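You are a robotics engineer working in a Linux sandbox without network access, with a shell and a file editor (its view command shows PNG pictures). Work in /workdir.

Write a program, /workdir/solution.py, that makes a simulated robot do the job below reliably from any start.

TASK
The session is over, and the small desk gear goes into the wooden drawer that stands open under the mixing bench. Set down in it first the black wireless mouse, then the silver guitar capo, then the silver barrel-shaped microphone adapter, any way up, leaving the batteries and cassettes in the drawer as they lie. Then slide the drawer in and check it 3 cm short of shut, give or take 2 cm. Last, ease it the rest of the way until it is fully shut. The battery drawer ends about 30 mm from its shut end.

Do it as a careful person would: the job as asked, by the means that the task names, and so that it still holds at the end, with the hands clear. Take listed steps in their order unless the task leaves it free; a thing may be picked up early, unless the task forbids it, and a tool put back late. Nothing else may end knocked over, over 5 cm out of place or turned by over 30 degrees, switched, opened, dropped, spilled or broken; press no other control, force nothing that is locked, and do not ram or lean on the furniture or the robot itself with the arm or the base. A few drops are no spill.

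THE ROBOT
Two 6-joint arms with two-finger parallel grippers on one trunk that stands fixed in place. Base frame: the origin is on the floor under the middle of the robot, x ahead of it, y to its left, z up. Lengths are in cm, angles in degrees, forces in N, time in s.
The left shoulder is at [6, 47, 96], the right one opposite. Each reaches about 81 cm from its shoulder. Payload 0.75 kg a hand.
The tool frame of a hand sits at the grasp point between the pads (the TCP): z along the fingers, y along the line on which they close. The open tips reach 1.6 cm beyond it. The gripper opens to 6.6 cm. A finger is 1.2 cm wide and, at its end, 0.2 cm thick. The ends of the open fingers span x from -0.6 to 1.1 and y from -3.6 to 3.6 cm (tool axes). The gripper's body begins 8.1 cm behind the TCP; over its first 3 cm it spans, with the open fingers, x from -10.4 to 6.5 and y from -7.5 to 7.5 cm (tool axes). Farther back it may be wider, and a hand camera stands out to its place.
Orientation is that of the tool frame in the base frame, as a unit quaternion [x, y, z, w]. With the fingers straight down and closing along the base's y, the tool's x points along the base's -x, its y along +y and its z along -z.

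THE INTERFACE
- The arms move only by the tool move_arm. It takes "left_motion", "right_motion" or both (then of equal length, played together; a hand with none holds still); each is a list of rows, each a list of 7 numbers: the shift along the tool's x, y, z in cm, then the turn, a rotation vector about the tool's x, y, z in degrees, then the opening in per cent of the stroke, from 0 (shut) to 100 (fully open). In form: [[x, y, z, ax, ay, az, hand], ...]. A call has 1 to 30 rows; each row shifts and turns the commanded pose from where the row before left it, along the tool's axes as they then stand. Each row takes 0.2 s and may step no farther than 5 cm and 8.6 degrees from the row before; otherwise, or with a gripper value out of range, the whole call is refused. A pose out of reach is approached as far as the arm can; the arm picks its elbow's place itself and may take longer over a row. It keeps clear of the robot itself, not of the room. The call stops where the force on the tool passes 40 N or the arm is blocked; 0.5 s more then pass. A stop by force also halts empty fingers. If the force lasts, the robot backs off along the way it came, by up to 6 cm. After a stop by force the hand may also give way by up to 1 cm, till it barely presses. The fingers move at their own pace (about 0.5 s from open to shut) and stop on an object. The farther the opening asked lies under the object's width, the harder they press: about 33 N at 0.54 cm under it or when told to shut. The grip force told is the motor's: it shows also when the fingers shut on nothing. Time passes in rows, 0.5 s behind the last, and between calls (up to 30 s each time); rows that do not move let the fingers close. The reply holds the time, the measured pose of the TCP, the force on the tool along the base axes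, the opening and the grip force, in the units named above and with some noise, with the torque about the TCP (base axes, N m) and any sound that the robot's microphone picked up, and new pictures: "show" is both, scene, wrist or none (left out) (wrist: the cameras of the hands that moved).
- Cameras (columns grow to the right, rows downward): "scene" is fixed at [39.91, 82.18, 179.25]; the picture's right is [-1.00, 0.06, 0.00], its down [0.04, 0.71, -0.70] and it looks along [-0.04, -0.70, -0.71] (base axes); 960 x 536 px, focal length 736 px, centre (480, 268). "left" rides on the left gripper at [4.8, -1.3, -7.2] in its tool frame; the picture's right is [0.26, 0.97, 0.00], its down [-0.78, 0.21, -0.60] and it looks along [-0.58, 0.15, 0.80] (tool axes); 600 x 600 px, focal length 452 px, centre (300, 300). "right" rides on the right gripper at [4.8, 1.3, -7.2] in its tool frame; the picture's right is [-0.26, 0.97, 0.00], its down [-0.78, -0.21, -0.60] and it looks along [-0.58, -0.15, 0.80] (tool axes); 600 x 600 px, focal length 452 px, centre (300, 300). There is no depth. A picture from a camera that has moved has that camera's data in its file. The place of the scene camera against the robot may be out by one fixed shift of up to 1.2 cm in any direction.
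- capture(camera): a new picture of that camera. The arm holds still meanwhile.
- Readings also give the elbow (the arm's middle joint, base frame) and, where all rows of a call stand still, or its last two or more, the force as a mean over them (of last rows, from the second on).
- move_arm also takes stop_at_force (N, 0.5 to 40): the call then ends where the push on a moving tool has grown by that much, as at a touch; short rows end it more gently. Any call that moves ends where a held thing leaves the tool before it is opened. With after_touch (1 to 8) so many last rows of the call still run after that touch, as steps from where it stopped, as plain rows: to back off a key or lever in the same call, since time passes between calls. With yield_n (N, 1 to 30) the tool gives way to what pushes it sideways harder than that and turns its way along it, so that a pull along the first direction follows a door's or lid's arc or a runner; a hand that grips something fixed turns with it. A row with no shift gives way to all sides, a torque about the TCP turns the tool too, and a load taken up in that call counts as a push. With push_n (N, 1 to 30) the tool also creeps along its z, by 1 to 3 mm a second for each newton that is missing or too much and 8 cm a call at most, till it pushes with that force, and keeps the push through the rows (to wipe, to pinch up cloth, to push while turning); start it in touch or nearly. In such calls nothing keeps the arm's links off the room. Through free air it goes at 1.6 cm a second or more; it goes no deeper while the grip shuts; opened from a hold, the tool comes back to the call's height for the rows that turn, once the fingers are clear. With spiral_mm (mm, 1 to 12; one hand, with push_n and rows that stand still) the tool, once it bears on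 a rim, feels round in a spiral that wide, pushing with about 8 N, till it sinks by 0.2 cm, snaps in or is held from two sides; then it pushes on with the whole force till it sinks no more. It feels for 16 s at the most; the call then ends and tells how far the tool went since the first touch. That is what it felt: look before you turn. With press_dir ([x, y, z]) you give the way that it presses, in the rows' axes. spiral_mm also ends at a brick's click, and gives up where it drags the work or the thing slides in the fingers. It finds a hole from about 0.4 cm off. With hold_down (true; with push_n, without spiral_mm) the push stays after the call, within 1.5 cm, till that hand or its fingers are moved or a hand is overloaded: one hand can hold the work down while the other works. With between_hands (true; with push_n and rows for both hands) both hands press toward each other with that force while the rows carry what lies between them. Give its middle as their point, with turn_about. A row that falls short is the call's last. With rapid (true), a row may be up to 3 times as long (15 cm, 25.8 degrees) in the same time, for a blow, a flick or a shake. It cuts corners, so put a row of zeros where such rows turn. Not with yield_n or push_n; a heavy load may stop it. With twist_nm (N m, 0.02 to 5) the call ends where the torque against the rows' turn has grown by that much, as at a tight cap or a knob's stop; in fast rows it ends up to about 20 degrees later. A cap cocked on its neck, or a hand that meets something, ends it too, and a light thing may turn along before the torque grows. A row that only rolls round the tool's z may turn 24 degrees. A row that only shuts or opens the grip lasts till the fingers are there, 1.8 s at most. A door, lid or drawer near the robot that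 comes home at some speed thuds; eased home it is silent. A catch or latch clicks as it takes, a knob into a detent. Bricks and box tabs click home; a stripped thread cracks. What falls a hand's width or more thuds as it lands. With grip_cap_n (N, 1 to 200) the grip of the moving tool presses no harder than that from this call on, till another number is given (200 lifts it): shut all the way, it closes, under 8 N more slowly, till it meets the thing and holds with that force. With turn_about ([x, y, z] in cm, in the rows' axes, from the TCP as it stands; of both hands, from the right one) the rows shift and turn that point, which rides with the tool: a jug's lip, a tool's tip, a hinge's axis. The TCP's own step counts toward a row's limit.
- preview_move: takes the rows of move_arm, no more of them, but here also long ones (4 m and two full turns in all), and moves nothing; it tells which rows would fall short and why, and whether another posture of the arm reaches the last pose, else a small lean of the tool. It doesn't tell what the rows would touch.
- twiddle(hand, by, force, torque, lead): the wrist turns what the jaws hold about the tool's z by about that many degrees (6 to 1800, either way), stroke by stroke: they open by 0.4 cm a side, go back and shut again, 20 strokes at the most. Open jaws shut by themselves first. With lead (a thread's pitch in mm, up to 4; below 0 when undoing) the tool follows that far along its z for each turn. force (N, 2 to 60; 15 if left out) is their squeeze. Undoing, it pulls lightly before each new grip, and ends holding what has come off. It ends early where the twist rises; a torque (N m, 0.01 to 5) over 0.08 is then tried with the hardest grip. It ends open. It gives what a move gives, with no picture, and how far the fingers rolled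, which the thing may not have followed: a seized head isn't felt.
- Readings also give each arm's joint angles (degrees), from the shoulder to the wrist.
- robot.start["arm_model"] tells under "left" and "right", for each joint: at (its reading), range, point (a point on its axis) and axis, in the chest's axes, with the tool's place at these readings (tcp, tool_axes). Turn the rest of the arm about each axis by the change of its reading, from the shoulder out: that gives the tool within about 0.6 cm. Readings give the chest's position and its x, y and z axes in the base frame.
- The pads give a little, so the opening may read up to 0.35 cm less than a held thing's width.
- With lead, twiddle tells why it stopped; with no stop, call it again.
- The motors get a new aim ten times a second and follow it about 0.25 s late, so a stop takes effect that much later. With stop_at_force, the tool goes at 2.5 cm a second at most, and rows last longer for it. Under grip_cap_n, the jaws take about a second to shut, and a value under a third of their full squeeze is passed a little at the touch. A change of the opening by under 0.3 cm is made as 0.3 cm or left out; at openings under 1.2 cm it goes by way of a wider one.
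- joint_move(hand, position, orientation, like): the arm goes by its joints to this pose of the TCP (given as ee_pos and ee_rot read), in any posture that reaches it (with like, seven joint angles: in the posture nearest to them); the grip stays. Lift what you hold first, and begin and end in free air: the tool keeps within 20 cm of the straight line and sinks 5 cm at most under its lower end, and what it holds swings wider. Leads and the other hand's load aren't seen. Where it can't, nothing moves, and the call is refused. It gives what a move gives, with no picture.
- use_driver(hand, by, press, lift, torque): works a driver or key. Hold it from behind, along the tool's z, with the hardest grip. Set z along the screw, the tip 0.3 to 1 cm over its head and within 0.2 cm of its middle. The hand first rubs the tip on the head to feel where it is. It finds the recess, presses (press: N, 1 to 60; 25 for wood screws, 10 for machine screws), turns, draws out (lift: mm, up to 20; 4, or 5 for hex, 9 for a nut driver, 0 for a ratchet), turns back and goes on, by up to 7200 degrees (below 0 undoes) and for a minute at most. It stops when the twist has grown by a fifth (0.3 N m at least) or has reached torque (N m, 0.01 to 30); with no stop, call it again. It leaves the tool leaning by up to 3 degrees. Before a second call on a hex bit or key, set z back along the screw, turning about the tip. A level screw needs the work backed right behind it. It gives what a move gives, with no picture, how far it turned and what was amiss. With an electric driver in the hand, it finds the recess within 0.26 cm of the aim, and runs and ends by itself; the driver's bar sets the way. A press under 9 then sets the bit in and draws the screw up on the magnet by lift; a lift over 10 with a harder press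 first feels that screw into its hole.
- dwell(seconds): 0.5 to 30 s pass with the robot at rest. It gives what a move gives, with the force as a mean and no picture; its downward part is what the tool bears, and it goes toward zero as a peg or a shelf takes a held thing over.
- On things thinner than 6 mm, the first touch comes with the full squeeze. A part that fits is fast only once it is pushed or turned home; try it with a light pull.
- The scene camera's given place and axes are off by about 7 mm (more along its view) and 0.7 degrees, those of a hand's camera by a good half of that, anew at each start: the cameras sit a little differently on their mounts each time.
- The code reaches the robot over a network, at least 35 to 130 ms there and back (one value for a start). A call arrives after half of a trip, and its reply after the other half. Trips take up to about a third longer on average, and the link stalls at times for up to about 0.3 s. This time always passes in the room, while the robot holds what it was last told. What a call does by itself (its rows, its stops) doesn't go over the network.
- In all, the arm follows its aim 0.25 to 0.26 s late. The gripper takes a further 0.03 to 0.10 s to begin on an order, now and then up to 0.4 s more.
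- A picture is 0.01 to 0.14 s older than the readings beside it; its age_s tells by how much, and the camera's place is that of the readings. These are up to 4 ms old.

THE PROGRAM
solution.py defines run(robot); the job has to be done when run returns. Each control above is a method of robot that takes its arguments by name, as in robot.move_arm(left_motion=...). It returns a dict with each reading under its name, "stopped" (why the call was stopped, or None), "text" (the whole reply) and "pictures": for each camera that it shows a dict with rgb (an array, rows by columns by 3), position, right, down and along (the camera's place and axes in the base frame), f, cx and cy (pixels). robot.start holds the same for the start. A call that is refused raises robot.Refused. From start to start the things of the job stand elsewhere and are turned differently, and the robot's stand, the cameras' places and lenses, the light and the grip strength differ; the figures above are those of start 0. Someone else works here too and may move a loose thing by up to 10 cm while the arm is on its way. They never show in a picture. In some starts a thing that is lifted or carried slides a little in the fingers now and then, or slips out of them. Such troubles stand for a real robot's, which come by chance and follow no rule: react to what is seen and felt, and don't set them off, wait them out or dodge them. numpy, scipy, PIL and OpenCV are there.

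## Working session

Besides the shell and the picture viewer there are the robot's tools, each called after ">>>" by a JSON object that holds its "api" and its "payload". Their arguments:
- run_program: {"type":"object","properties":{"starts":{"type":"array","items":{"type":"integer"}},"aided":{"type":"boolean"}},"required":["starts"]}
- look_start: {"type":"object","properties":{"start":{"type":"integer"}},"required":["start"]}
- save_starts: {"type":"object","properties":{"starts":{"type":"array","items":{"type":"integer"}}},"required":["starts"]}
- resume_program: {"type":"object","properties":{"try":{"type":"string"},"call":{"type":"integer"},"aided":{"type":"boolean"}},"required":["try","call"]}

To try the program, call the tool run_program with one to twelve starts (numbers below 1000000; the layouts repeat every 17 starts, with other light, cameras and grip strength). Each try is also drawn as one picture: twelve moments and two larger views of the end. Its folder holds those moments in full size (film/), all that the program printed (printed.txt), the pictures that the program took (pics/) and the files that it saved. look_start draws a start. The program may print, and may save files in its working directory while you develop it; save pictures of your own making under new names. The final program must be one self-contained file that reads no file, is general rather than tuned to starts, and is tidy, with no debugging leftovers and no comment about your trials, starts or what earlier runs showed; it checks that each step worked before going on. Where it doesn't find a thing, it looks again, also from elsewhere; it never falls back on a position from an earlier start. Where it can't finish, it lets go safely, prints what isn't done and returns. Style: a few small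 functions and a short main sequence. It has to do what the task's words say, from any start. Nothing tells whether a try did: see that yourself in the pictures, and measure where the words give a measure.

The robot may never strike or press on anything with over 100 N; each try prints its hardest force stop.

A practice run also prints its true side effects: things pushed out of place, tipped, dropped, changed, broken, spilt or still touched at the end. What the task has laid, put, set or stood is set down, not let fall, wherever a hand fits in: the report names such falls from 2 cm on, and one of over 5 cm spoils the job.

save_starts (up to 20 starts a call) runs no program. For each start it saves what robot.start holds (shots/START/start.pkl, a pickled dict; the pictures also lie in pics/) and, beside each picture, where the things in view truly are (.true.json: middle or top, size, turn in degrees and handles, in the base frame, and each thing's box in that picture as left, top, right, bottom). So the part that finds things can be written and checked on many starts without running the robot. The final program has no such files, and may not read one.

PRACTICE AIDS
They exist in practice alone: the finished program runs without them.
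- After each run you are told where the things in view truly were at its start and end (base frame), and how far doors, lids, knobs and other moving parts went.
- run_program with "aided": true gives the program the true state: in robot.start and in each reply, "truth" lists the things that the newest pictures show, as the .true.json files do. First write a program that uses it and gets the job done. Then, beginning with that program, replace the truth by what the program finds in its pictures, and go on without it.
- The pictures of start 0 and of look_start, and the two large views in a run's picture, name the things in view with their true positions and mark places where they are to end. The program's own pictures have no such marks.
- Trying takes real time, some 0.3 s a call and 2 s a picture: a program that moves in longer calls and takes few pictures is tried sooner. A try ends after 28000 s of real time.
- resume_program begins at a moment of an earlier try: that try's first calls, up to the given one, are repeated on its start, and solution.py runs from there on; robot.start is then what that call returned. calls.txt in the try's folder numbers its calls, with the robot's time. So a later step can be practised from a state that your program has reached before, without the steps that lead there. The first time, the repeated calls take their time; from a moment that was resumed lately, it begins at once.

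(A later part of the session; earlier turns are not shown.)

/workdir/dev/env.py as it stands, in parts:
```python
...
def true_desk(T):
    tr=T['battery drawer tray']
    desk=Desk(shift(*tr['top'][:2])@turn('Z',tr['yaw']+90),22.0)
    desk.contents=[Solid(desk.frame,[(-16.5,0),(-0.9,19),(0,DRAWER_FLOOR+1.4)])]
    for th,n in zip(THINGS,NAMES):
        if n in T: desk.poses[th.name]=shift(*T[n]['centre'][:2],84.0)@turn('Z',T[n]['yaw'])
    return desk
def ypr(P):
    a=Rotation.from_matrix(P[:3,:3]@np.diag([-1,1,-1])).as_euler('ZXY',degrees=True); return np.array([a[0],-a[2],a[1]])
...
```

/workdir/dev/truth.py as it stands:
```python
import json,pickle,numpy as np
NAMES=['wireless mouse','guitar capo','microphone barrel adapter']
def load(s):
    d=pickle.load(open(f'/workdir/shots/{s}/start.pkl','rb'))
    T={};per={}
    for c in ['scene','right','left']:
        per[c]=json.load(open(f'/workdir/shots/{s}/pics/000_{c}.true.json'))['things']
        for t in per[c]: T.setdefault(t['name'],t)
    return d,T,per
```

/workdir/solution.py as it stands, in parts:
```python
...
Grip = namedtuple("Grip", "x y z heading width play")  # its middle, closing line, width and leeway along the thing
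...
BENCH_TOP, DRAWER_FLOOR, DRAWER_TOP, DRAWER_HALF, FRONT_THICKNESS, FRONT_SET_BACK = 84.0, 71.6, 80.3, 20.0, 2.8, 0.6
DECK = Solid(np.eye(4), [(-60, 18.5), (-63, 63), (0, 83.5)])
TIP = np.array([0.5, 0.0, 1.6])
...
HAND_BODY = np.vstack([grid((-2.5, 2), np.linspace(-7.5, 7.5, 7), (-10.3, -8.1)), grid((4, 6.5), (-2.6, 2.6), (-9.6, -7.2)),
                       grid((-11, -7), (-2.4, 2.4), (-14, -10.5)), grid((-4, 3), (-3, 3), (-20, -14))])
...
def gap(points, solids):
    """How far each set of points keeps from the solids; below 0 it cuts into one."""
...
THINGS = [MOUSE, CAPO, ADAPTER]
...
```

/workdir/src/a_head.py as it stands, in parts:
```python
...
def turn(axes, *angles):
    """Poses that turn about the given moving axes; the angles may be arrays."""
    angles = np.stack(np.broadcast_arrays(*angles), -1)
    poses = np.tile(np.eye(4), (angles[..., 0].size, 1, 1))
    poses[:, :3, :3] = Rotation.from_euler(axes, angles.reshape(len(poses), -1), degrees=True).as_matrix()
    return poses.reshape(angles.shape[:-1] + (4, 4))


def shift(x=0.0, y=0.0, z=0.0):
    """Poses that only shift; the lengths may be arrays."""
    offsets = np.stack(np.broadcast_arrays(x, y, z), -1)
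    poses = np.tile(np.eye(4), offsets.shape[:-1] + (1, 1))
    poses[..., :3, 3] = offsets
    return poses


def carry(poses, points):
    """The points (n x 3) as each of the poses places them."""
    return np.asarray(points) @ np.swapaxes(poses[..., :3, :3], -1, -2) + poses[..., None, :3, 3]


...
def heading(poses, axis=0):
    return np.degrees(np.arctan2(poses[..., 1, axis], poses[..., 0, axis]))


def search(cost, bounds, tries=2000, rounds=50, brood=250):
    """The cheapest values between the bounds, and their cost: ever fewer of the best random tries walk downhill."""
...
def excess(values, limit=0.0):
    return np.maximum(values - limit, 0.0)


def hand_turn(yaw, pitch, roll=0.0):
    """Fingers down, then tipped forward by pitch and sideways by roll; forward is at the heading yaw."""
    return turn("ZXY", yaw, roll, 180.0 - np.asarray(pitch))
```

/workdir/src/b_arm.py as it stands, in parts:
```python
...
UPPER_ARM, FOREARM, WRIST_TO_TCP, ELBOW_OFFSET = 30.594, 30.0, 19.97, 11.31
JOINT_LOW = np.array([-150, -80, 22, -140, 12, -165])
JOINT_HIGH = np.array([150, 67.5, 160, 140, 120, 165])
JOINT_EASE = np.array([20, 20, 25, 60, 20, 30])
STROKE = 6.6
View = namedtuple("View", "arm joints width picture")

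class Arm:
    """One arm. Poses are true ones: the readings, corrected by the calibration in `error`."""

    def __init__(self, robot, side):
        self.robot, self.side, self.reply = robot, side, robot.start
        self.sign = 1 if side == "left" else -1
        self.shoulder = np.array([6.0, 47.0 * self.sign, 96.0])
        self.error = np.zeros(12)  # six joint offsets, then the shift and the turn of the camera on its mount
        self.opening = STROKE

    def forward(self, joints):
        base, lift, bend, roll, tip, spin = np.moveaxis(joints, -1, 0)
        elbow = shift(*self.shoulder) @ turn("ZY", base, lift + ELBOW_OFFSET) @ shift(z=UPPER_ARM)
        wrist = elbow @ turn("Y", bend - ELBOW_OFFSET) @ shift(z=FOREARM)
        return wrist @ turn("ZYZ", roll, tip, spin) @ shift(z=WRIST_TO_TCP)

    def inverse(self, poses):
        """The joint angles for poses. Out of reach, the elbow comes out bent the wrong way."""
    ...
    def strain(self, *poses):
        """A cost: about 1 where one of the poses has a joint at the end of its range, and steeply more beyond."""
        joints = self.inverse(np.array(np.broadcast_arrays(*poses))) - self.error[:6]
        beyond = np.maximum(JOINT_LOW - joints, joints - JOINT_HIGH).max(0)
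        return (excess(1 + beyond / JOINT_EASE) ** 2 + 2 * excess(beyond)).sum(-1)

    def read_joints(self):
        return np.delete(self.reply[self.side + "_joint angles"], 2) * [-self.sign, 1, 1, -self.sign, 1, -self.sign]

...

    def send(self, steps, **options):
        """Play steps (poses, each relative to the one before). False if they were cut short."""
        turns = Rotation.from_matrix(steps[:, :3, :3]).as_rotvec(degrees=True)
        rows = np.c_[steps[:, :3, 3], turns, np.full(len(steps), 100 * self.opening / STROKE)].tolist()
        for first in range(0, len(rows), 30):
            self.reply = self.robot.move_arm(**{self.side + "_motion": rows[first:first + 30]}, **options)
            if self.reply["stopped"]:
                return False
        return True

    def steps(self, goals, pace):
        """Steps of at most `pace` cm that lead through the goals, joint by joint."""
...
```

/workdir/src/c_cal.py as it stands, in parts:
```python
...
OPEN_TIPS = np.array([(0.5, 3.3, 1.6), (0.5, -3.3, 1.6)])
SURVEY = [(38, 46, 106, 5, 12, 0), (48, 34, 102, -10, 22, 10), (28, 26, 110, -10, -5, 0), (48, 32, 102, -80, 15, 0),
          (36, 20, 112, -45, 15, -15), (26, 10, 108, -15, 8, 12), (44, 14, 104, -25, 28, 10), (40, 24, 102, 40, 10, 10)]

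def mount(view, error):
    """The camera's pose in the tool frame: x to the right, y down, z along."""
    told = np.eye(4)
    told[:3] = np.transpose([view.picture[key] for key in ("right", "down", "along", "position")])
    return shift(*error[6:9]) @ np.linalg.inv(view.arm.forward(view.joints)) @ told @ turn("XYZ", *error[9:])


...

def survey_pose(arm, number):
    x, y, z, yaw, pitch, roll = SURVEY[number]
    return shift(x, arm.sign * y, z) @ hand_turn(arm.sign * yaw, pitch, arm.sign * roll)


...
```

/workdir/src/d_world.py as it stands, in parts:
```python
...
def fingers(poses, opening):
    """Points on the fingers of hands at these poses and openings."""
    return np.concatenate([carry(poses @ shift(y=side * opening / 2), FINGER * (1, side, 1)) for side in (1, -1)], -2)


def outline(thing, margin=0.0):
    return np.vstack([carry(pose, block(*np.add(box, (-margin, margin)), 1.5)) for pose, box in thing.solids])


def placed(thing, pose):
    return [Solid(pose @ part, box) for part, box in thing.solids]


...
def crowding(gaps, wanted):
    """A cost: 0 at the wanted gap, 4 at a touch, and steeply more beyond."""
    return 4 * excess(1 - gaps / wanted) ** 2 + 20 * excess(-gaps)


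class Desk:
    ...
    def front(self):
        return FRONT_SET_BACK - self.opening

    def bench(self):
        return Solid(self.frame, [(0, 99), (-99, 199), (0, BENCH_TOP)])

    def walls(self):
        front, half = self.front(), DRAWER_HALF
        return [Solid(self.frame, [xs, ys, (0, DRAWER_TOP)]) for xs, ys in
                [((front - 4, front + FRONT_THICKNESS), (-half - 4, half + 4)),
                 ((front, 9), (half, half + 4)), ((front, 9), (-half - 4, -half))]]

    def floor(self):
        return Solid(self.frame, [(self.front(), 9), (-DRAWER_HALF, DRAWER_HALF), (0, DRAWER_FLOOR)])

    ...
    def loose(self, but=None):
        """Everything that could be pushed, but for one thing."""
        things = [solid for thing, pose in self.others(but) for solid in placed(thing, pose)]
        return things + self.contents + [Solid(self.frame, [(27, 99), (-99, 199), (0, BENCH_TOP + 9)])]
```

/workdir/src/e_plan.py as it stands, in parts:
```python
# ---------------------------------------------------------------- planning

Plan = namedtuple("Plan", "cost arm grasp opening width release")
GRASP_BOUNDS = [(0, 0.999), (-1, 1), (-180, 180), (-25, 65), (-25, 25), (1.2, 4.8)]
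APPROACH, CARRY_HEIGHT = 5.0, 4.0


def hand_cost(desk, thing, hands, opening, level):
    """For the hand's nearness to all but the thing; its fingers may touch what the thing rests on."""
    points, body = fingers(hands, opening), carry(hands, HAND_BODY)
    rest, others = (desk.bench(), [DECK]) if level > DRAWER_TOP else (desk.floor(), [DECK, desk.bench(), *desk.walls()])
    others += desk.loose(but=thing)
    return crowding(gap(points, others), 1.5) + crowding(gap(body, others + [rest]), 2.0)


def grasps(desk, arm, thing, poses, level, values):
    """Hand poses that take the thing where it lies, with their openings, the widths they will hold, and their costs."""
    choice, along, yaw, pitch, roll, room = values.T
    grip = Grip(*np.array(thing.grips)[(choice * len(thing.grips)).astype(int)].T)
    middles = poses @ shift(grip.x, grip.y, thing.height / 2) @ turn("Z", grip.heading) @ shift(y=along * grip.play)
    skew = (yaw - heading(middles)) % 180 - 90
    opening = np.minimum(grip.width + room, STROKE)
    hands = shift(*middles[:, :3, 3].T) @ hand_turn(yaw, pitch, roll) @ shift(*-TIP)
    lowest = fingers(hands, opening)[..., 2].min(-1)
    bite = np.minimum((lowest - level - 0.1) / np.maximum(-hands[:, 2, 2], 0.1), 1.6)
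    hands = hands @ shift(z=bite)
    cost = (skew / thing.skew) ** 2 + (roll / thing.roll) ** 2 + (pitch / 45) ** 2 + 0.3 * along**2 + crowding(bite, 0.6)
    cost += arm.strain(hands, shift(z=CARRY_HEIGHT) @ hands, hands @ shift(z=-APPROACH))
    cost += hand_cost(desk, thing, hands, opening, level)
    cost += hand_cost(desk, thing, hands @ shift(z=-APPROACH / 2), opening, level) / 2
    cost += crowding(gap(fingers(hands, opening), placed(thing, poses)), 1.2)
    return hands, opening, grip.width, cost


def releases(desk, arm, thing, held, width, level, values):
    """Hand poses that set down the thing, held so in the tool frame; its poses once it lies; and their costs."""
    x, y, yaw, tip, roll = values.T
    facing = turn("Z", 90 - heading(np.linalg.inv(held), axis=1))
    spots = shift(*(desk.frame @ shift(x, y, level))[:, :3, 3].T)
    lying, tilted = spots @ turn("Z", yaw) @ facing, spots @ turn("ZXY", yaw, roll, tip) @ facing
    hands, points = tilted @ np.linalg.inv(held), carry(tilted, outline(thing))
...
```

View /workdir/dev/m1.png

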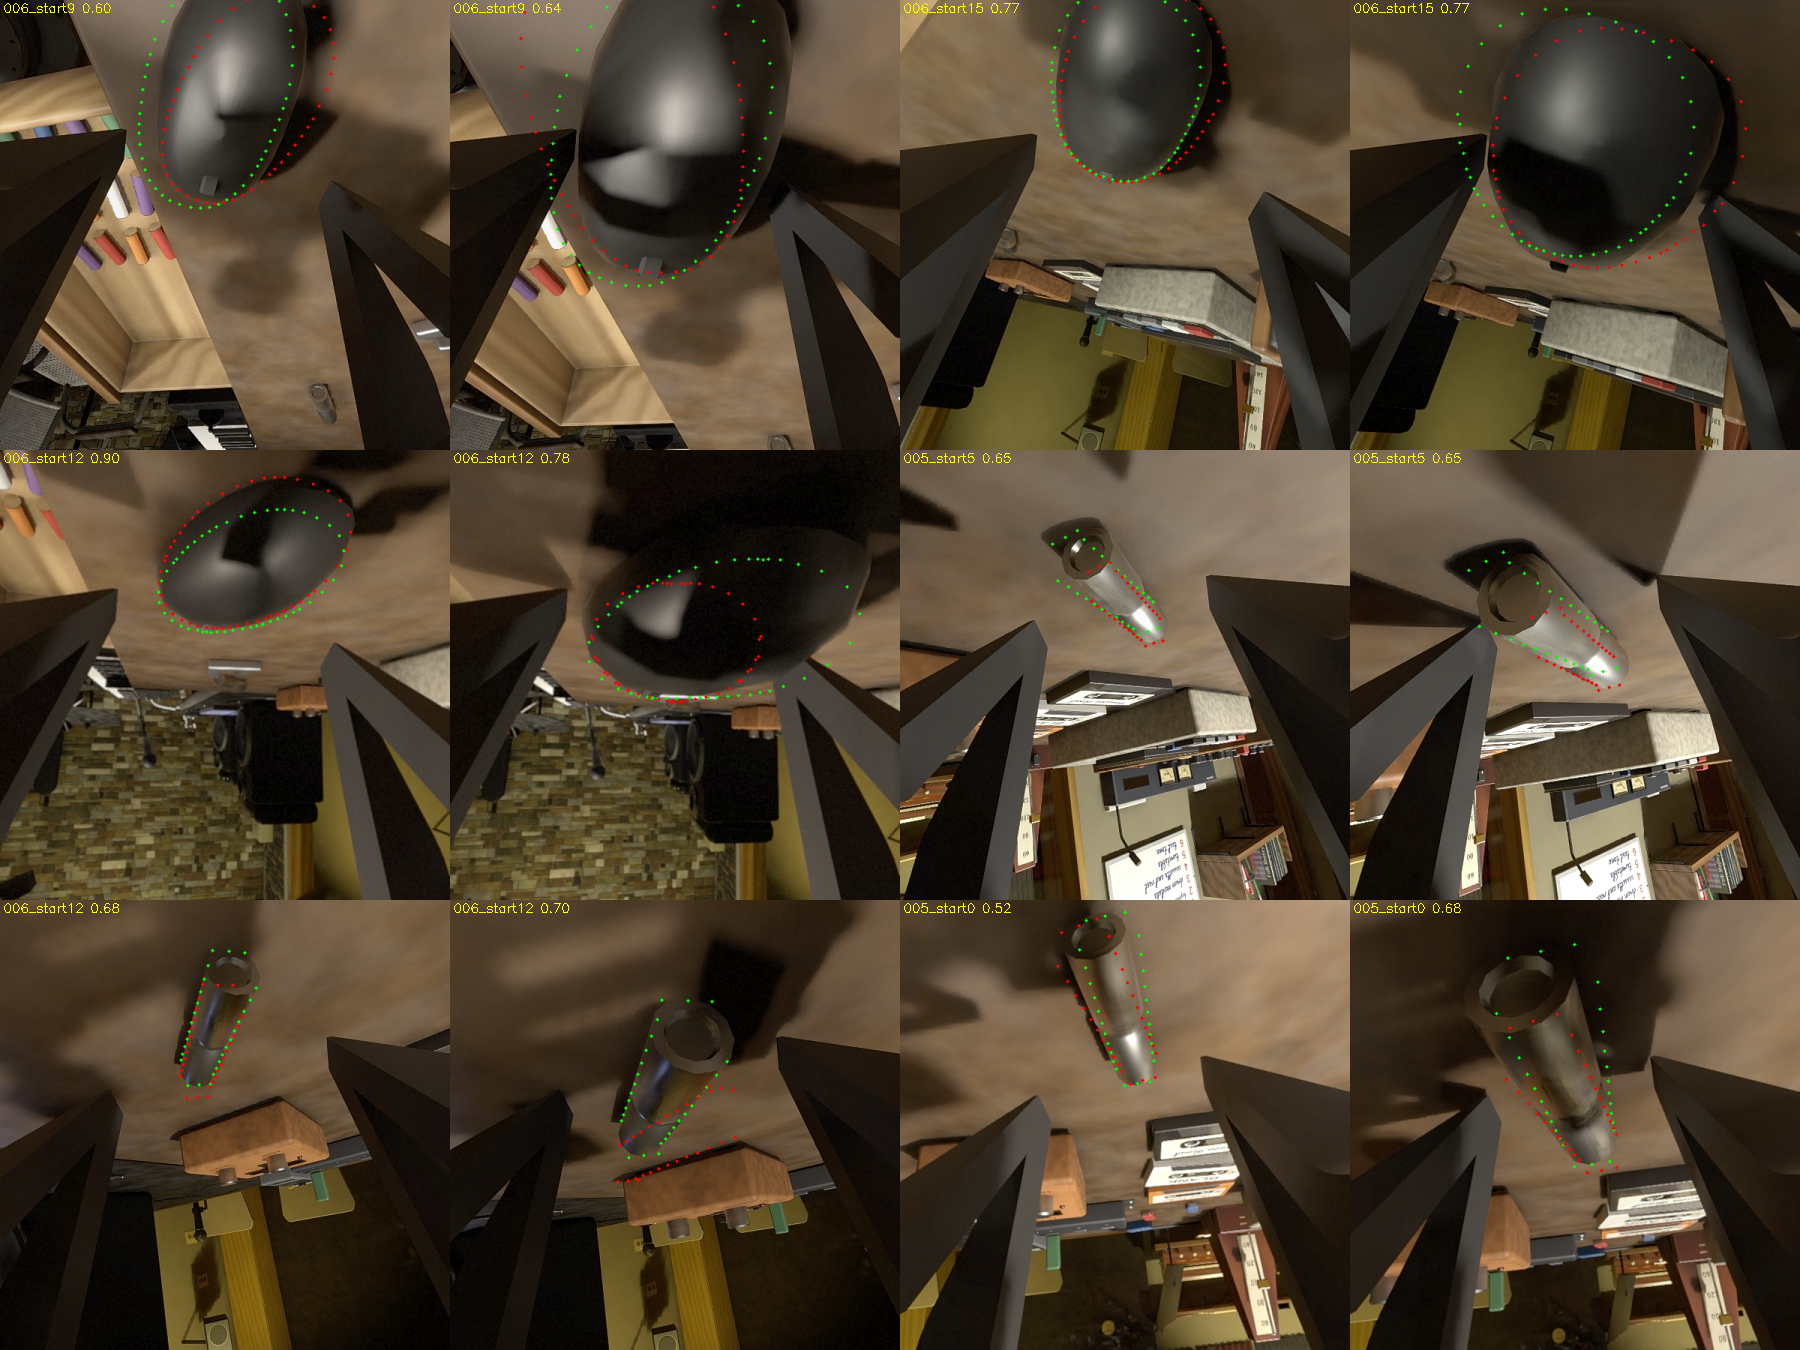

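```bash
cd /workdir && for r in 005_start0 005_start5 006_start2 006_start4 006_start15; do echo == $r; sed -n '/^push/,$p' runs/$r/out.txt | cut -c1-120; done; grep -h "^ down\|^ near" runs/006*/out.txt | head -24 | cut -c1-80; cat dev/t2.py
```

```text
== 005_start0
push 2.5848398467453757 left [10.17 76.76 -1.03  5.   -2.25 61.16]
ready tip 24.55 [ 0.   -0.09  0.06] [ 1.3 -5.   4.9]
at 6 tip 8.16 [-0.1  -0.27 -1.14] [-23.1  21.8   9.8]
look 6
scene
 now 8.29
to 3 tip 3.84 [-0.01 -0.27 -1.19] [-25.7  19.7   2.8]
to 3 tip 3.47 [-0.02 -0.25 -0.85] [-24.5  15.   -1.6]
to 3 tip 3.24 [-0.02 -0.22 -0.56] [-19.8   2.7  -8.2]
look 3
scene
 now 3.44
look front3
to 1 tip 2.68 [-0.07 -0.47 -0.91] [-21.5  16.1  10.9]
more tip 2.53 [-0.06 -0.52 -0.98] [-25.1  20.4  12.4]
more tip 1.99 [-0.03 -0.47 -1.  ] [-25.6  21.9  11.2]
more tip 1.66 [-0.01 -0.51 -0.99] [-26.5  21.1  11.4]
more tip 1.21 [ 0.01 -0.46 -0.94] [-26.5  21.1  11.5]
more tip 0.88 [ 0.03 -0.51 -0.91] [-26.9  20.6  10.8]
more tip 0.47 [ 0.06 -0.53 -0.95] [-26.9  21.5  11. ]
more tip 0.19 [ 0.07 -0.54 -0.87] [-27.1  19.9  10.6]
look 0
scene
 now 0.42
look front0
== 005_start5
push 2.392465715834724 right [-10.22  76.68   3.37   5.    -0.13  61.79]
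ready tip 24.55 [ 0.   -0.04 -0.14] [2.6 4.5 4.1]
at 6 tip 7.23 [-0.06  0.24 -0.67] [-16.5 -15.4   8. ]
look 6
scene
 now 7.69
to 3 tip 3.68 [-0.02  0.25 -0.61] [-18.6 -10.8   5.8]
to 3 tip 3.01 [-0.    0.13 -0.17] [-18.9  -9.9   3.5]
look 3
scene
 now 3.53
look front3
to 1 tip 2.15 [-0.03  0.37 -0.87] [-18.4 -14.5  10.9]
more tip 1.86 [-0.02  0.46 -0.89] [-18.3 -13.8   9.3]
more tip 1.45 [-0.    0.38 -0.87] [-18.9 -14.2   8.8]
more tip 1.17 [ 0.02  0.41 -0.87] [-19.5 -11.1   9. ]
more tip 0.77 [ 0.04  0.45 -0.84] [-19.8 -13.5   9. ]
more tip 0.37 [ 0.06  0.47 -0.77] [-20.3 -13.7   8. ]
more tip -0.0 [ 0.08  0.41 -0.79] [-19.8 -15.1   8.7]
more tip -0.4 [ 0.08  0.42 -0.74] [-20.3 -13.7   9.7]
look 0
scene
 now 0.21
look front0
== 006_start2
push 2.8602063022726156 left [10.27 76.94  8.52  5.    7.57 60.98]
ready tip 24.45 [-0.   -0.17  0.2 ] [ 2.4 -4.1  7.2]
at 6 tip 7.65 [-0.06  0.36 -1.15] [-25.   14.1  12.1]
to 3 tip 3.33 [ 0.01  0.24 -0.98] [-27.2  13.4   6.1]
to 3 tip 3.13 [ 0.01  0.16 -0.81] [-18.7   7.   -2.7]
look 3
 now 2.93
look front3
to 1 tip 2.28 [-0.04  0.1  -0.97] [-24.4  11.2  13.1]
more tip 1.99 [-0.02  0.11 -0.94] [-27.   11.8  11.4]
more tip 1.66 [-0.    0.04 -0.9 ] [-27.5  12.2  11.7]
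more tip 1.25 [ 0.02  0.07 -0.95] [-27.1  12.1  11.2]
more tip 0.81 [ 0.05  0.14 -0.94] [-26.9  13.6  12.5]
more tip 0.31 [ 0.07  0.12 -0.83] [-27.3  14.3  11.7]
   STOP stopped in row 2 (left hand): the force on the tool passed its limit at 53 N (the readings are from after the st
more tip 0.19 [ 0.09  0.06 -0.94] [-14.2   6.3   6.9]
look 0
 now -0.0
look front0
== 006_start4
push 2.294415628097748 right [10.25 76.7  -2.59  5.    0.06 60.89]
ready tip 24.38 [0.   0.01 0.02] [0.5 3.2 4.4]
at 6 tip 7.1 [-0.03 -0.11 -0.91] [-16.3 -16.6   9. ]
to 3 tip 3.55 [-0.02  0.07 -0.65] [-18.  -14.    5.1]
to 3 tip 3.04 [-0.    0.14 -0.23] [-17.6 -13.3   4.7]
look 3
 now 3.33
look front3
to 1 tip 2.13 [-0.04  0.27 -0.8 ] [-16.3 -14.5   9.9]
more tip 1.78 [-0.02  0.27 -0.77] [-17.9 -17.4   7.8]
more tip 1.4 [-0.    0.24 -0.78] [-18.3 -16.7   8.4]
more tip 0.9 [ 0.03  0.26 -0.78] [-19.2 -17.4   9.6]
more tip 0.49 [ 0.05  0.26 -0.74] [-18.7 -19.    8.3]
more tip 0.2 [ 0.07  0.35 -0.66] [-18.1 -17.7   9.4]
more tip -0.32 [ 0.08  0.36 -0.71] [-18.9 -18.3   8.5]
more tip -0.39 [ 0.09  0.53 -0.79] [-27.3 -24.1  12.6]
look 0
 now -0.0
look front0
== 006_start15
push 1.4127304666893707 right [-12.11  75.59 -20.1   25.79  -8.96  56.84]
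ready tip 24.61 [-0.    0.14 -0.16] [-2.2 -1.   4.8]
at 6 tip 7.07 [ 0.01 -0.44 -0.73] [-17.7  -8.4   9.9]
to 3 tip 3.0 [ 0.    0.02 -0.42] [-16.6 -10.    9. ]
look 3
 now 1.87
look front3
to 1 tip 1.48 [ 0.    0.23 -0.58] [-15.6  -7.5   9.3]
more tip 1.16 [ 0.01  0.24 -0.5 ] [-17.3  -8.7   9.9]
more tip 1.1 [ 0.02  0.25 -0.63] [-30.9 -12.1  15.8]
   STOP stopped in row 2 (right hand): the force on the tool passed its limit at 44 N (the readings are from after the s
more tip 1.14 [ 0.02  0.33 -0.77] [ 2.   2.1 -1.6]
look 0
 now -0.0
look front0
 near [ 0.09  0.1  -0.13] [ 3.6 -0.9  2.6]
 down [-0.1  -0.1   0.13] [-33.3  14.1   0.6]
 near [ 0.15 -0.01  0.06] [-10.8   5.8   2. ]
 down [-0.14  0.1  -0.06] [-31.9  15.9   2. ]
 near [ 0.1   0.1  -0.05] [-5.5  1.3  2.9]
 down [ 0.02 -0.03  0.06] [-10.4   6.4   3.2]
 near [-0.04 -0.   -0.03] [-29.   16.5   0.5]
 down [-0.01 -0.07 -0.03] [-30.7  16.3   2.3]
 near [-0.06  0.13  0.06] [-24.1  20.5  -0.6]
 down [ 0.15 -0.08 -0.22] [10.2 -9.3  2.9]
 near [ 0.09 -0.08 -0.09] [-10.2   7.1   2.1]
 down [0.02 0.03 0.17] [-21.8  17.7   1.1]
 near [0.01 0.04 0.1 ] [-22.9  19.1  -0.1]
 down [-0.07 -0.07  0.12] [-24.   20.4   2.5]
 near [ 0.14  0.05 -0.15] [ 6.1  4.1 -0.7]
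 down [0.08 0.1  0.05] [-2.8 -1.4  3.9]
 near [ 0.14  0.11 -0.04] [-30.5  12.5  -0.6]
 down [-0.    0.04  0.01] [-28.7  12.7   2.3]
 near [ 0.08 -0.07 -0.15] [-21.5 -18.2   1.5]
 down [-0.06 -0.02  0.09] [-23.6 -21.4   5.2]
 near [-0.   -0.08 -0.08] [-26.6 -17.   -0.6]
 down [ 0.08  0.1  -0.1 ] [-30.9 -18.4   0.3]
 near [ 0.04  0.03 -0.04] [-25.4 -13.4   0.4]
 down [ 0.06  0.   -0.19] [13.5  7.9  3.8]
exec(open('/workdir/dev/env.py').read())
for s in map(int,sys.argv[1:]):
    d,T,_=load(s)
    class R: start=d
    arms=[Arm(R,x) for x in('left','right')]
    desk=true_desk(T); t0=time.time()
    for th in THINGS:
      for hop in range(2):
        pose=desk.poses[th.name]
        ps=[plan_move(desk,th,a) for a in arms]
        if min(p.cost for p in ps)>6 and hop==0: ps+=[plan_move(desk,th,a,b) for a,b in(arms,arms[::-1])]
        p=min(ps,key=lambda p:p.cost)
        land=p.release@np.linalg.inv(p.grasp)@pose
        relay=land[2,3]>80
        L=np.linalg.inv(desk.frame)@land
        print(s,th.name,np.array([q.cost for q in ps]),p.arm.side,'ypr',ypr(p.grasp),'skew %.0f'%((ypr(p.grasp)[0]-heading(pose)+(90 if th is MOUSE else 0)+90)%180-90-0),'w %.1f %.1f'%(p.width,p.opening),'->',L[:3,3],ypr(p.release),'tilt %.0f'%np.degrees(np.arccos(min(1,land[2,2]))),p.arm.inverse(p.release)[1:3])
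        desk.poses[th.name]=shift(*land[:2,3],84 if relay else DRAWER_FLOOR)@turn('Z',heading(land))
        if not relay: break
    print('   t',round(time.time()-t0,1))
```

```bash
cd /workdir && python - <<'E'
s=open('src/b_arm.py').read()
s=s.replace('''JOINT_LOW = np.array([-150, -80, 22, -140, 12, -165])''','''JOINT_LOW = np.array([-150, -80, 22, -140, 12, -165])''')
s=s.replace('''JOINT_EASE = np.array([20, 20, 25, 60, 20, 30])
''','''JOINT_EASE = np.array([20, 20, 30, 60, 20, 30])
JOINT_WEIGHT = np.array([1, 1, 3, 1, 1, 1])
''')
s=s.replace("return (excess(1 + beyond / JOINT_EASE) ** 2 + 2 * excess(beyond)).sum(-1)","return (JOINT_WEIGHT * excess(1 + beyond / JOINT_EASE) ** 2 + 2 * excess(beyond)).sum(-1)")
s=s.replace('"""A cost: about 1 where one of the poses has a joint at the end of its range, and steeply more beyond."""','"""A cost that grows where one of the poses has a joint near the end of its range, and steeply beyond."""')
s=s.replace('''

class Arm:''','''

class Hitch(Exception):
    """A step did not work."""


class Arm:''')
s=s.replace('''        self.opening = STROKE

''','''        self.opening = STROKE
        self.load = []  # points on the thing held, in the tool frame

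''',1)
s=s[:s.index('    def send(')]+'''    def follow(self, goals, pace):
        """Go through the goals joint by joint, by at most `pace` cm a row. False if the arm was stopped."""
        path = [self.read_joints()]
        for joints in self.inverse(np.reshape(goals, (-1, 4, 4))) - self.error[:6]:
            way = self.forward(np.linspace(path[-1], joints, 21))[:, :3, 3]
            length = 20 * np.linalg.norm(np.diff(way, axis=0), axis=1).max()
            count = int(max(length / pace, np.abs(joints - path[-1]).sum() / 8) + 0.999)
            path += list(np.linspace(path[-1], joints, count + 1)[1:])
        poses = self.forward(np.array(path + path[-1:]))
        return self.send(np.linalg.inv(poses[:-1]) @ poses[1:])

    def send(self, steps):
        turns = Rotation.from_matrix(steps[:, :3, :3]).as_rotvec(degrees=True)
        rows = np.c_[steps[:, :3, 3], turns, np.full(len(steps), 100 * self.opening / STROKE)].tolist()
        for first in range(0, len(rows), 30):
            self.reply = self.robot.move_arm(**{self.side + "_motion": rows[first:first + 30]})
            stopped = self.reply["stopped"] or ""
            if len(self.load) and (self.width() < 0.4 or "left the tool" in stopped):
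                self.load = []
                raise Hitch("it slipped out of the fingers")
            if stopped:
                return False
        return True

    def route(self, goal, above):
        """Poses on the way to the goal, raised at the shoulder so that the hand and its load pass above a height."""
        start, end = self.inverse(np.array([self.pose(), goal]))
        path = np.linspace(start, end, int(np.abs(end - start).max() / 8) + 2)
        points = np.vstack([HAND_BODY, fingers(np.eye(4), self.opening), *self.load])
        for _ in range(4):
            path[:, 1] -= excess(above - carry(self.forward(path), points)[..., 2].min(1))
        return [*self.forward(path), goal]

    def draw_in(self, goal):
        """Near full stretch, shoulder and elbow moving together read as a hard push; so they take turns."""
        start, end = self.inverse(np.array([self.pose(), goal]))
        turns = [(0, -4, 0, 0, 0, 0), (0, 1.5, 0, 0, 0, 0), (0, 0, 4, 0, -1.5, 0)] * int((min(end[2], 55) - start[2]) / 4)
        if turns:
            self.follow(self.forward(start + np.cumsum(turns, 0)), 3.0)

    def move(self, goal, pace=3.0, above=0.0):
        for _ in range(6):
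            if self.follow(self.route(goal, above), pace):
                return
            self.draw_in(goal)
        raise Hitch(f"the {self.side} arm is held up")

    def settle(self, goal, pace, within):
        """Move, and work against the joints' friction till the hand is that near the goal."""
        for _ in range(8):
            self.move(goal, pace)
            if np.linalg.norm((self.pose() - goal)[:3, 3]) < within:
                return

    def feel(self, goal, direction, step, leeway):
        """Creep along a direction till the hand bears on something near the goal. False if it passes the goal freely."""
        shorts, pushes, stopped = [], [], False
        for _ in range(int(10 / step)):
            shorts.append((goal - self.pose())[:3, 3] @ direction)
            pushes.append(-np.dot(self.reply[self.side + "_wrist_force"], direction))
            if shorts[-1] < -leeway:
                return False
            past = -4 if shorts[-1] < leeway else -8
            if len(shorts) >= -past:
                pressing = stopped or pushes[-1] - pushes[past] > 7 and shorts[-2] - shorts[-1] < step / 2
                if shorts[past] - shorts[-1] < step or pressing and shorts[-1] < leeway:
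                    return True
            stopped = not self.follow(shift(*direction * (step - shorts[-1])) @ goal, 1.0)
        return False

    def grip(self, opening):
        self.opening, self.load = min(opening, STROKE), []
        self.send(np.tile(np.eye(4), (3, 1, 1)))

    def look(self):
        return View(self, self.read_joints(), self.width(), self.robot.capture(camera=self.side)["pictures"][self.side])
'''
open('src/b_arm.py','w').write(s)

s=open('src/c_cal.py').read()
s=s[:s.index('def survey_pose')].rstrip()+'\n'
s=s[:s.index('SURVEY = [')]+s[s.index('\n\ndef mount('):]
open('src/c_cal.py','w').write(s)

s='''

# ---------------------------------------------------------------- planning

Plan = namedtuple("Plan", "cost arm helper grasp opening width held release")
GRASP_BOUNDS = [(0, 0.999), (-1, 1), (-180, 180), (-25, 65), (-25, 25), (1.2, 4.8)]
CARRY_HEIGHT = 4.0


def level_of(pose):
    return BENCH_TOP if pose[2, 3] > DRAWER_TOP else DRAWER_FLOOR


def raised(hands, level, height):
    """The hands, which work at a level, moved straight up to work that high over the bench."""
    return shift(z=BENCH_TOP + height - level) @ hands


def hovering(hands, level):
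    """Where the hands stand back from their work so that their cameras show it."""
    return raised(hands, level, 0) @ shift(1, 0, -5 / np.maximum(-hands[..., 2, 2], 0.5))


def hand_cost(desk, thing, hands, opening, level):
    """For the hand's nearness to all but the thing; its fingers may touch what the thing rests on."""
    rest, others = (desk.bench(), [DECK]) if level > DRAWER_TOP else (desk.floor(), [DECK, desk.bench(), *desk.walls()])
    others += desk.loose(but=thing)
    return crowding(gap(fingers(hands, opening), others), 1.5) + crowding(gap(carry(hands, HAND_BODY), others + [rest]), 2.0)


def grasps(desk, arm, thing, poses, level, values):
    """Hand poses that take the thing; their openings; the widths held; its poses once the fingers shut; the costs."""
    choice, along, yaw, pitch, roll, room = values.T
    grip = Grip(*np.array(thing.grips)[(choice * len(thing.grips)).astype(int)].T)
    middles = poses @ shift(grip.x, grip.y, thing.height / 2) @ turn("Z", grip.heading) @ shift(y=along * grip.play)
    middle, skew = shift(*middles[:, :3, 3].T), (yaw - heading(middles)) % 180 - 90
    opening = np.minimum(grip.width + room, STROKE)
    hands = middle @ hand_turn(yaw, pitch, roll) @ shift(*-TIP)
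    lowest = fingers(hands, opening)[..., 2].min(-1)
    bite = np.minimum((lowest - level - 0.1) / np.maximum(-hands[:, 2, 2], 0.1), 1.6)
    hands = hands @ shift(z=bite)
    cost = (skew / thing.skew) ** 2 + (roll / thing.roll) ** 2 + (pitch / 45) ** 2 + 0.3 * along**2 + crowding(bite, 0.6)
    cost += arm.strain(hands, raised(hands, level, CARRY_HEIGHT), hovering(hands, level))
    cost += hand_cost(desk, thing, hands, opening, level)
    cost += crowding(gap(fingers(hands, opening), placed(thing, poses)), 1.2)
    return hands, opening, grip.width, middle @ turn("Z", thing.yields * skew) @ np.linalg.inv(middle) @ poses, cost


def releases(desk, arm, thing, hands, poses, width, level, values):
    """For hands that took the thing at these poses: hand poses that set it down; its poses then; the costs."""
    x, y, yaw, tip, roll = values.T
    facing = turn("Z", 90 - heading(hands, axis=1)) @ shift(*-poses[:, :3, 3].T)
    spots = shift(*(desk.frame @ shift(x, y, level))[:, :3, 3].T)
    lying, tilting = spots @ turn("Z", yaw) @ facing @ poses, spots @ turn("ZXY", yaw, roll, tip) @ facing
    hands, opening = tilting @ hands, np.minimum(width + 1.2, STROKE)
    lowest = carry(tilting @ poses, outline(thing))[..., 2].min(-1)
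    touch = np.minimum(lowest, fingers(hands, opening)[..., 2].min(-1))
    hands = shift(z=level - touch) @ hands
    cost = (tip**2 + roll**2) / 20**2 + (level - touch) ** 2 + arm.strain(hands, raised(hands, level, CARRY_HEIGHT))
    cost += hand_cost(desk, thing, hands, opening, level)
    others = desk.loose(but=thing) + ([desk.bench(), *desk.walls()] if level < DRAWER_TOP else [])
    return hands, lying, cost + crowding(gap(carry(lying, outline(thing)), others), 2.0)


def plan_move(desk, thing, arm, helper=None):
    """The arm's best way to bring the thing into the drawer, or to a place on the bench where the helper can take it."""
    pose = desk.poses[thing.name]
    level = BENCH_TOP if helper else DRAWER_FLOOR
    area = [(4.5, 20), (-22, 30)] if helper else [(desk.front(), 0), (-DRAWER_HALF, DRAWER_HALF)]
    bounds = GRASP_BOUNDS + area + [(-180, 180), (-40, 40), (-40, 40)] + GRASP_BOUNDS * bool(helper)

    def plans(values):
        grasp, opening, width, gripped, cost = grasps(desk, arm, thing, pose, level_of(pose), values[:, :6])
        release, lying, more = releases(desk, arm, thing, grasp, gripped, width, level, values[:, 6:11])
        cost += more + ((arm.inverse(release) - arm.inverse(grasp))[:, 3:] ** 2).sum(1) / 120**2
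        if helper:
            cost += 3 + grasps(desk, helper, thing, lying, level, values[:, 11:])[-1]
        return cost, grasp, opening, width, np.linalg.inv(grasp) @ gripped, release

    values, cost = search(lambda values: plans(values)[0], bounds)
    return Plan(cost, arm, helper, *(part[0] for part in plans(values[None])[1:]))


def choose_plan(desk, thing, arms):
    """The best move by either arm; where both find it hard, one may pass the thing to the other."""
    plans = [plan_move(desk, thing, arm) for arm in arms]
    if min(plan.cost for plan in plans) > 9 and level_of(desk.poses[thing.name]) == BENCH_TOP:
        plans += [plan_move(desk, thing, *pair) for pair in (arms, arms[::-1])]
    return min(plans, key=lambda plan: plan.cost)
'''
open('src/e_plan.py','w').write(s)
E
cat > dev/t2.py <<'E'
exec(open('/workdir/dev/env.py').read())
for s in map(int,sys.argv[1:]):
    d,T,_=load(s)
    class R: start=d
    arms=[Arm(R,x) for x in('left','right')]
    desk=true_desk(T); t0=time.time()
    for th in THINGS:
      for hop in range(3):
        pose=desk.poses[th.name]
        p=choose_plan(desk,th,arms)
        land=p.release@p.held
        L=np.linalg.inv(desk.frame)@land
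        print(s,th.name.ljust(7),'%4.1f'%p.cost,p.arm.side[0],'ypr',ypr(p.grasp).round(),'turns %3.0f'%((heading(p.grasp@p.held)-heading(pose)+180)%360-180),'w %.1f %.1f'%(p.width,p.opening),'->',L[:3,3],ypr(p.release).round(),'tilt %.0f'%np.degrees(np.arccos(min(1,land[2,2]))),'bend',p.arm.inverse(np.array([p.grasp,p.release]))[:,2].round())
        desk.poses[th.name]=shift(*land[:2,3],level_of(land))@turn('Z',heading(land))
        if not p.helper: break
E
export OMP_NUM_THREADS=1; time (python dev/t2.py 0 1 2 3 4 5 6 7 > dev/o1.txt & python dev/t2.py 8 9 10 11 12 13 14 15 16 > dev/o2.txt; wait); cat dev/o[12].txt | sed 's/  */ /g'
```

```text
0 mouse 9.1 l ypr [ 55. 17. -10.] turns -1 w 5.5 6.6 -> [ 4.5 11.6 84.5] [ 36. 18. -21.] tilt 11 bend [49. 50.]
0 mouse 3.3 r ypr [38. 42. -0.] turns 0 w 5.5 6.6 -> [ -6.1 -12.3 71.8] [-47. 40. -3.] tilt 4 bend [50. 87.]
0 capo 5.0 r ypr [64. 38. 0.] turns -8 w 4.8 6.6 -> [-13. -6.1 72. ] [152. 33. 2.] tilt 5 bend [46. 83.]
0 adapter 1.6 r ypr [11. 29. -1.] turns -0 w 1.8 5.8 -> [-5.5 -4.5 72.1] [-9. 22. 1.] tilt 7 bend [52. 90.]
1 mouse 5.9 l ypr [16. 45. -8.] turns -2 w 5.5 6.6 -> [ -6.4 -12.8 72.1] [-36. 39. -7.] tilt 6 bend [43. 59.]
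1 capo 5.2 l ypr [-10. 31. 0.] turns -7 w 4.8 6.6 -> [-9.5 -5.7 71.8] [-95. 28. -2.] tilt 4 bend [46. 63.]
1 adapter 3.4 r ypr [52. 19. -3.] turns -0 w 1.8 4.4 -> [-13.4 -14.8 72.7] [93. 2. 3.] tilt 18 bend [50. 69.]
2 mouse 1.5 l ypr [ 3. 21. 0.] turns -0 w 5.5 6.6 -> [-6.9 -7.5 71.6] [-24. 21. -0.] tilt 0 bend [54. 79.]
2 capo 8.3 l ypr [-21. 37. 0.] turns -14 w 1.1 5.1 -> [ -9.3 -14.4 72.5] [-79. 30. -9.] tilt 11 bend [41. 75.]
2 adapter 6.6 r ypr [-2. 34. 2.] turns 22 w 1.8 6.6 -> [-15.5 -8.7 72.3] [90. 26. 21.] tilt 20 bend [43. 61.]
3 mouse 1.9 l ypr [10. 23. -0.] turns -0 w 5.5 6.6 -> [-7.8 -7.2 71.8] [-44. 25. -1.] tilt 2 bend [73. 58.]
3 capo 9.3 r ypr [19. 42. 1.] turns 7 w 1.2 2.9 -> [ -6.2 -15.5 72.2] [-88. 33. 3.] tilt 9 bend [40. 59.]
3 adapter 2.6 r ypr [24. 29. -1.] turns 3 w 1.8 5.0 -> [-13.1 -14.4 72.3] [-80. 20. -9.] tilt 12 bend [50. 68.]
4 mouse 8.6 l ypr [-14. 46. -0.] turns -0 w 5.5 6.6 -> [ 4.5 15.3 84.5] [-6. 48. -8.] tilt 9 bend [57. 49.]
4 mouse 2.7 r ypr [-4. 41. 1.] turns 0 w 5.5 6.6 -> [-5.8 -8.1 71.7] [-51. 41. -1.] tilt 2 bend [48. 98.]
4 capo 4.8 r ypr [35. 22. -0.] turns -0 w 1.1 2.3 -> [-12. -15.7 72.3] [-47. 13. -4.] tilt 10 bend [ 49. 115.]
4 adapter 0.7 r ypr [-53. 3. -4.] turns -1 w 1.8 4.9 -> [-14.5 -6.7 71.7] [-90. 4. -12.] tilt 9 bend [ 55. 106.]
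5 mouse 1.9 l ypr [-9. 25. 0.] turns -0 w 5.5 6.6 -> [-7.7 -7.2 71.7] [-48. 26. -2.] tilt 2 bend [63. 60.]
5 capo 6.3 r ypr [39. 33. 0.] turns -4 w 4.8 6.6 -> [-13.9 -13.3 72.6] [165. 18. 3.] tilt 16 bend [47. 78.]
5 adapter 4.6 r ypr [49. 37. -2.] turns -19 w 1.8 6.3 -> [ -5.6 -16. 72.3] [-13. 26. -8.] tilt 12 bend [46. 86.]
6 mouse 3.1 l ypr [-18. 40. -0.] turns -0 w 5.5 6.6 -> [-6.2 -7.1 71.9] [-45. 36. -1.] tilt 4 bend [50. 54.]
6 capo 5.5 r ypr [33. 36. 0.] turns -2 w 1.2 3.1 -> [-14. -11.1 72.3] [134. 21. -5.] tilt 15 bend [43. 73.]
6 adapter 0.9 r ypr [13. 18. -2.] turns 0 w 1.8 5.2 -> [ -6.7 -16. 71.9] [ -4. 16. -12.] tilt 10 bend [54. 69.]
7 mouse 16.8 l ypr [-40. 41. -10.] turns -1 w 5.5 6.6 -> [ 4.5 8.3 84.9] [ -2. 47. -26.] tilt 17 bend [56. 41.]
7 mouse 8.4 r ypr [12. 58. 11.] turns 2 w 5.5 6.6 -> [ -5. -13.5 72.1] [-65. 52. 11.] tilt 6 bend [39. 54.]
7 capo 5.9 r ypr [58. 37. 0.] turns -13 w 1.2 3.4 -> [-10.5 -6.1 72.5] [91. 28. 7.] tilt 11 bend [45. 84.]
7 adapter 2.2 r ypr [-7. 28. 2.] turns 4 w 1.8 4.6 -> [-12. -14.7 72.3] [-71. 18. -5.] tilt 12 bend [50. 73.]
8 mouse 1.9 l ypr [-18. 25. -0.] turns -0 w 5.5 6.6 -> [-7.7 -7.1 71.8] [-48. 26. -2.] tilt 2 bend [94. 60.]
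8 capo 6.3 r ypr [71. 36. -0.] turns -12 w 1.2 3.4 -> [-13.1 -11.9 72.5] [-180. 26. 6.] tilt 12 bend [43. 65.]
8 adapter 2.6 r ypr [77. 16. -3.] turns -3 w 1.8 4.3 -> [ -4.9 -15.2 71.9] [-2. 10. -2.] tilt 5 bend [61. 81.]
9 mouse 1.3 l ypr [-70. 7. -0.] turns 0 w 5.5 6.6 -> [-10.2 -6.7 71.7] [-98. 8. 2.] tilt 2 bend [114. 67.]
9 capo 4.1 l ypr [55. 30. -0.] turns -10 w 4.8 6.6 -> [ -6.5 -13.6 72. ] [-14. 29. 7.] tilt 7 bend [45. 66.]
9 adapter 2.5 l ypr [-35. 35. -0.] turns 0 w 1.8 4.1 -> [-13.9 -15.4 71.9] [-85. 30. 1.] tilt 5 bend [53. 53.]
10 mouse 2.9 l ypr [-60. 37. 0.] turns -0 w 5.5 6.6 -> [-8.4 -7.4 71.8] [-87. 40. 3.] tilt 4 bend [75. 53.]
10 capo 12.1 r ypr [52. 40. 0.] turns -21 w 1.1 3.3 -> [-14.5 -13.4 72.2] [180. 28. -0.] tilt 12 bend [38. 76.]
10 adapter 2.3 r ypr [54. 14. -3.] turns -4 w 1.8 6.1 -> [ -4.9 -14.8 71.8] [-11. 11. -3.] tilt 4 bend [59. 88.]
11 mouse 2.3 l ypr [-103. 25. 0.] turns -0 w 5.5 6.6 -> [-10.2 -7.5 71.8] [-101. 28. 1.] tilt 3 bend [69. 56.]
11 capo 7.1 l ypr [ 5. 16. -2.] turns -5 w 1.2 3.3 -> [-4.1 -5.8 72. ] [-1. 19. -6.] tilt 5 bend [61. 55.]
11 adapter 4.5 r ypr [-11. 47. 1.] turns 28 w 1.8 6.6 -> [ -5. -15.5 72.3] [-36. 36. 2.] tilt 11 bend [44. 82.]
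12 mouse 15.1 l ypr [-90. 44. 12.] turns 6 w 5.5 6.6 -> [ 4.5 13.6 84.5] [-94. 47. 23.] tilt 11 bend [44. 48.]
12 mouse 4.2 r ypr [65. 49. -3.] turns -1 w 5.5 6.6 -> [-12.8 -7.4 72.1] [119. 45. 3.] tilt 7 bend [46. 91.]
12 capo 6.5 r ypr [17. 36. -0.] turns 8 w 1.1 4.8 -> [-4.4 -7.5 72.1] [ 9. 27. 0.] tilt 9 bend [43. 96.]
12 adapter 3.3 r ypr [-24. 43. 1.] turns 23 w 1.8 6.6 -> [ -6.1 -15.5 72.1] [-35. 34. 0.] tilt 9 bend [ 47. 103.]
13 mouse 6.0 l ypr [-66. 44. 9.] turns 1 w 5.5 6.6 -> [-7. -7.1 71.9] [-76. 47. 6.] tilt 4 bend [49. 50.]
13 capo 7.5 r ypr [-176. -25. -0.] turns 10 w 4.8 6.6 -> [-13.2 -13.9 72.6] [180. -8. -0.] tilt 17 bend [38. 98.]
13 adapter 1.2 r ypr [57. 15. -3.] turns -1 w 1.8 4.5 -> [-13.9 -5.9 72. ] [90. 11. 6.] tilt 10 bend [55. 77.]
14 mouse 4.3 l ypr [13. 44. -4.] turns -1 w 5.5 6.6 -> [-6.4 -8.7 72. ] [-34. 38. -4.] tilt 5 bend [45. 65.]
14 capo 10.4 r ypr [44. 44. 0.] turns -7 w 4.8 6.6 -> [-14.9 -7.3 72.2] [164. 32. -5.] tilt 13 bend [39. 65.]
14 adapter 1.8 r ypr [-175. -22. -2.] turns 6 w 1.8 5.3 -> [-10. -15. 72.3] [180. -12. 5.] tilt 13 bend [49. 93.]
15 mouse 12.2 l ypr [-53. 34. -6.] turns -1 w 5.5 6.6 -> [ 4.5 15. 84.7] [ 10. 37. -20.] tilt 14 bend [55. 46.]
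15 mouse 4.7 r ypr [15. 55. 3.] turns 0 w 5.5 6.6 -> [ -5.4 -13.3 71.9] [-57. 52. 1.] tilt 4 bend [44. 83.]
15 capo 4.7 r ypr [-164. -25. -0.] turns 4 w 1.1 2.3 -> [-12.1 -6.9 72.1] [180. -11. -4.] tilt 14 bend [ 50. 101.]
15 adapter 11.7 r ypr [-5. 52. 2.] turns 50 w 1.8 6.6 -> [-4.5 -6.2 72.2] [-49. 42. 1.] tilt 10 bend [33. 72.]
16 mouse 6.5 r ypr [ 9. 49. 10.] turns 3 w 5.5 6.6 -> [-5.2 -7.4 72. ] [-56. 46. 3.] tilt 8 bend [42. 95.]
16 capo 1.0 r ypr [112. 0. -0.] turns -3 w 4.8 6.6 -> [-12.6 -13.3 71.9] [167. 1. 5.] tilt 5 bend [ 60. 118.]
16 adapter 2.0 r ypr [43. 30. -1.] turns 4 w 1.8 4.6 -> [-13.5 -5.6 72. ] [138. 24. -1.] tilt 6 bend [ 52. 108.]
real	1m56.393s
user	3m38.056s
sys	0m2.459s
```

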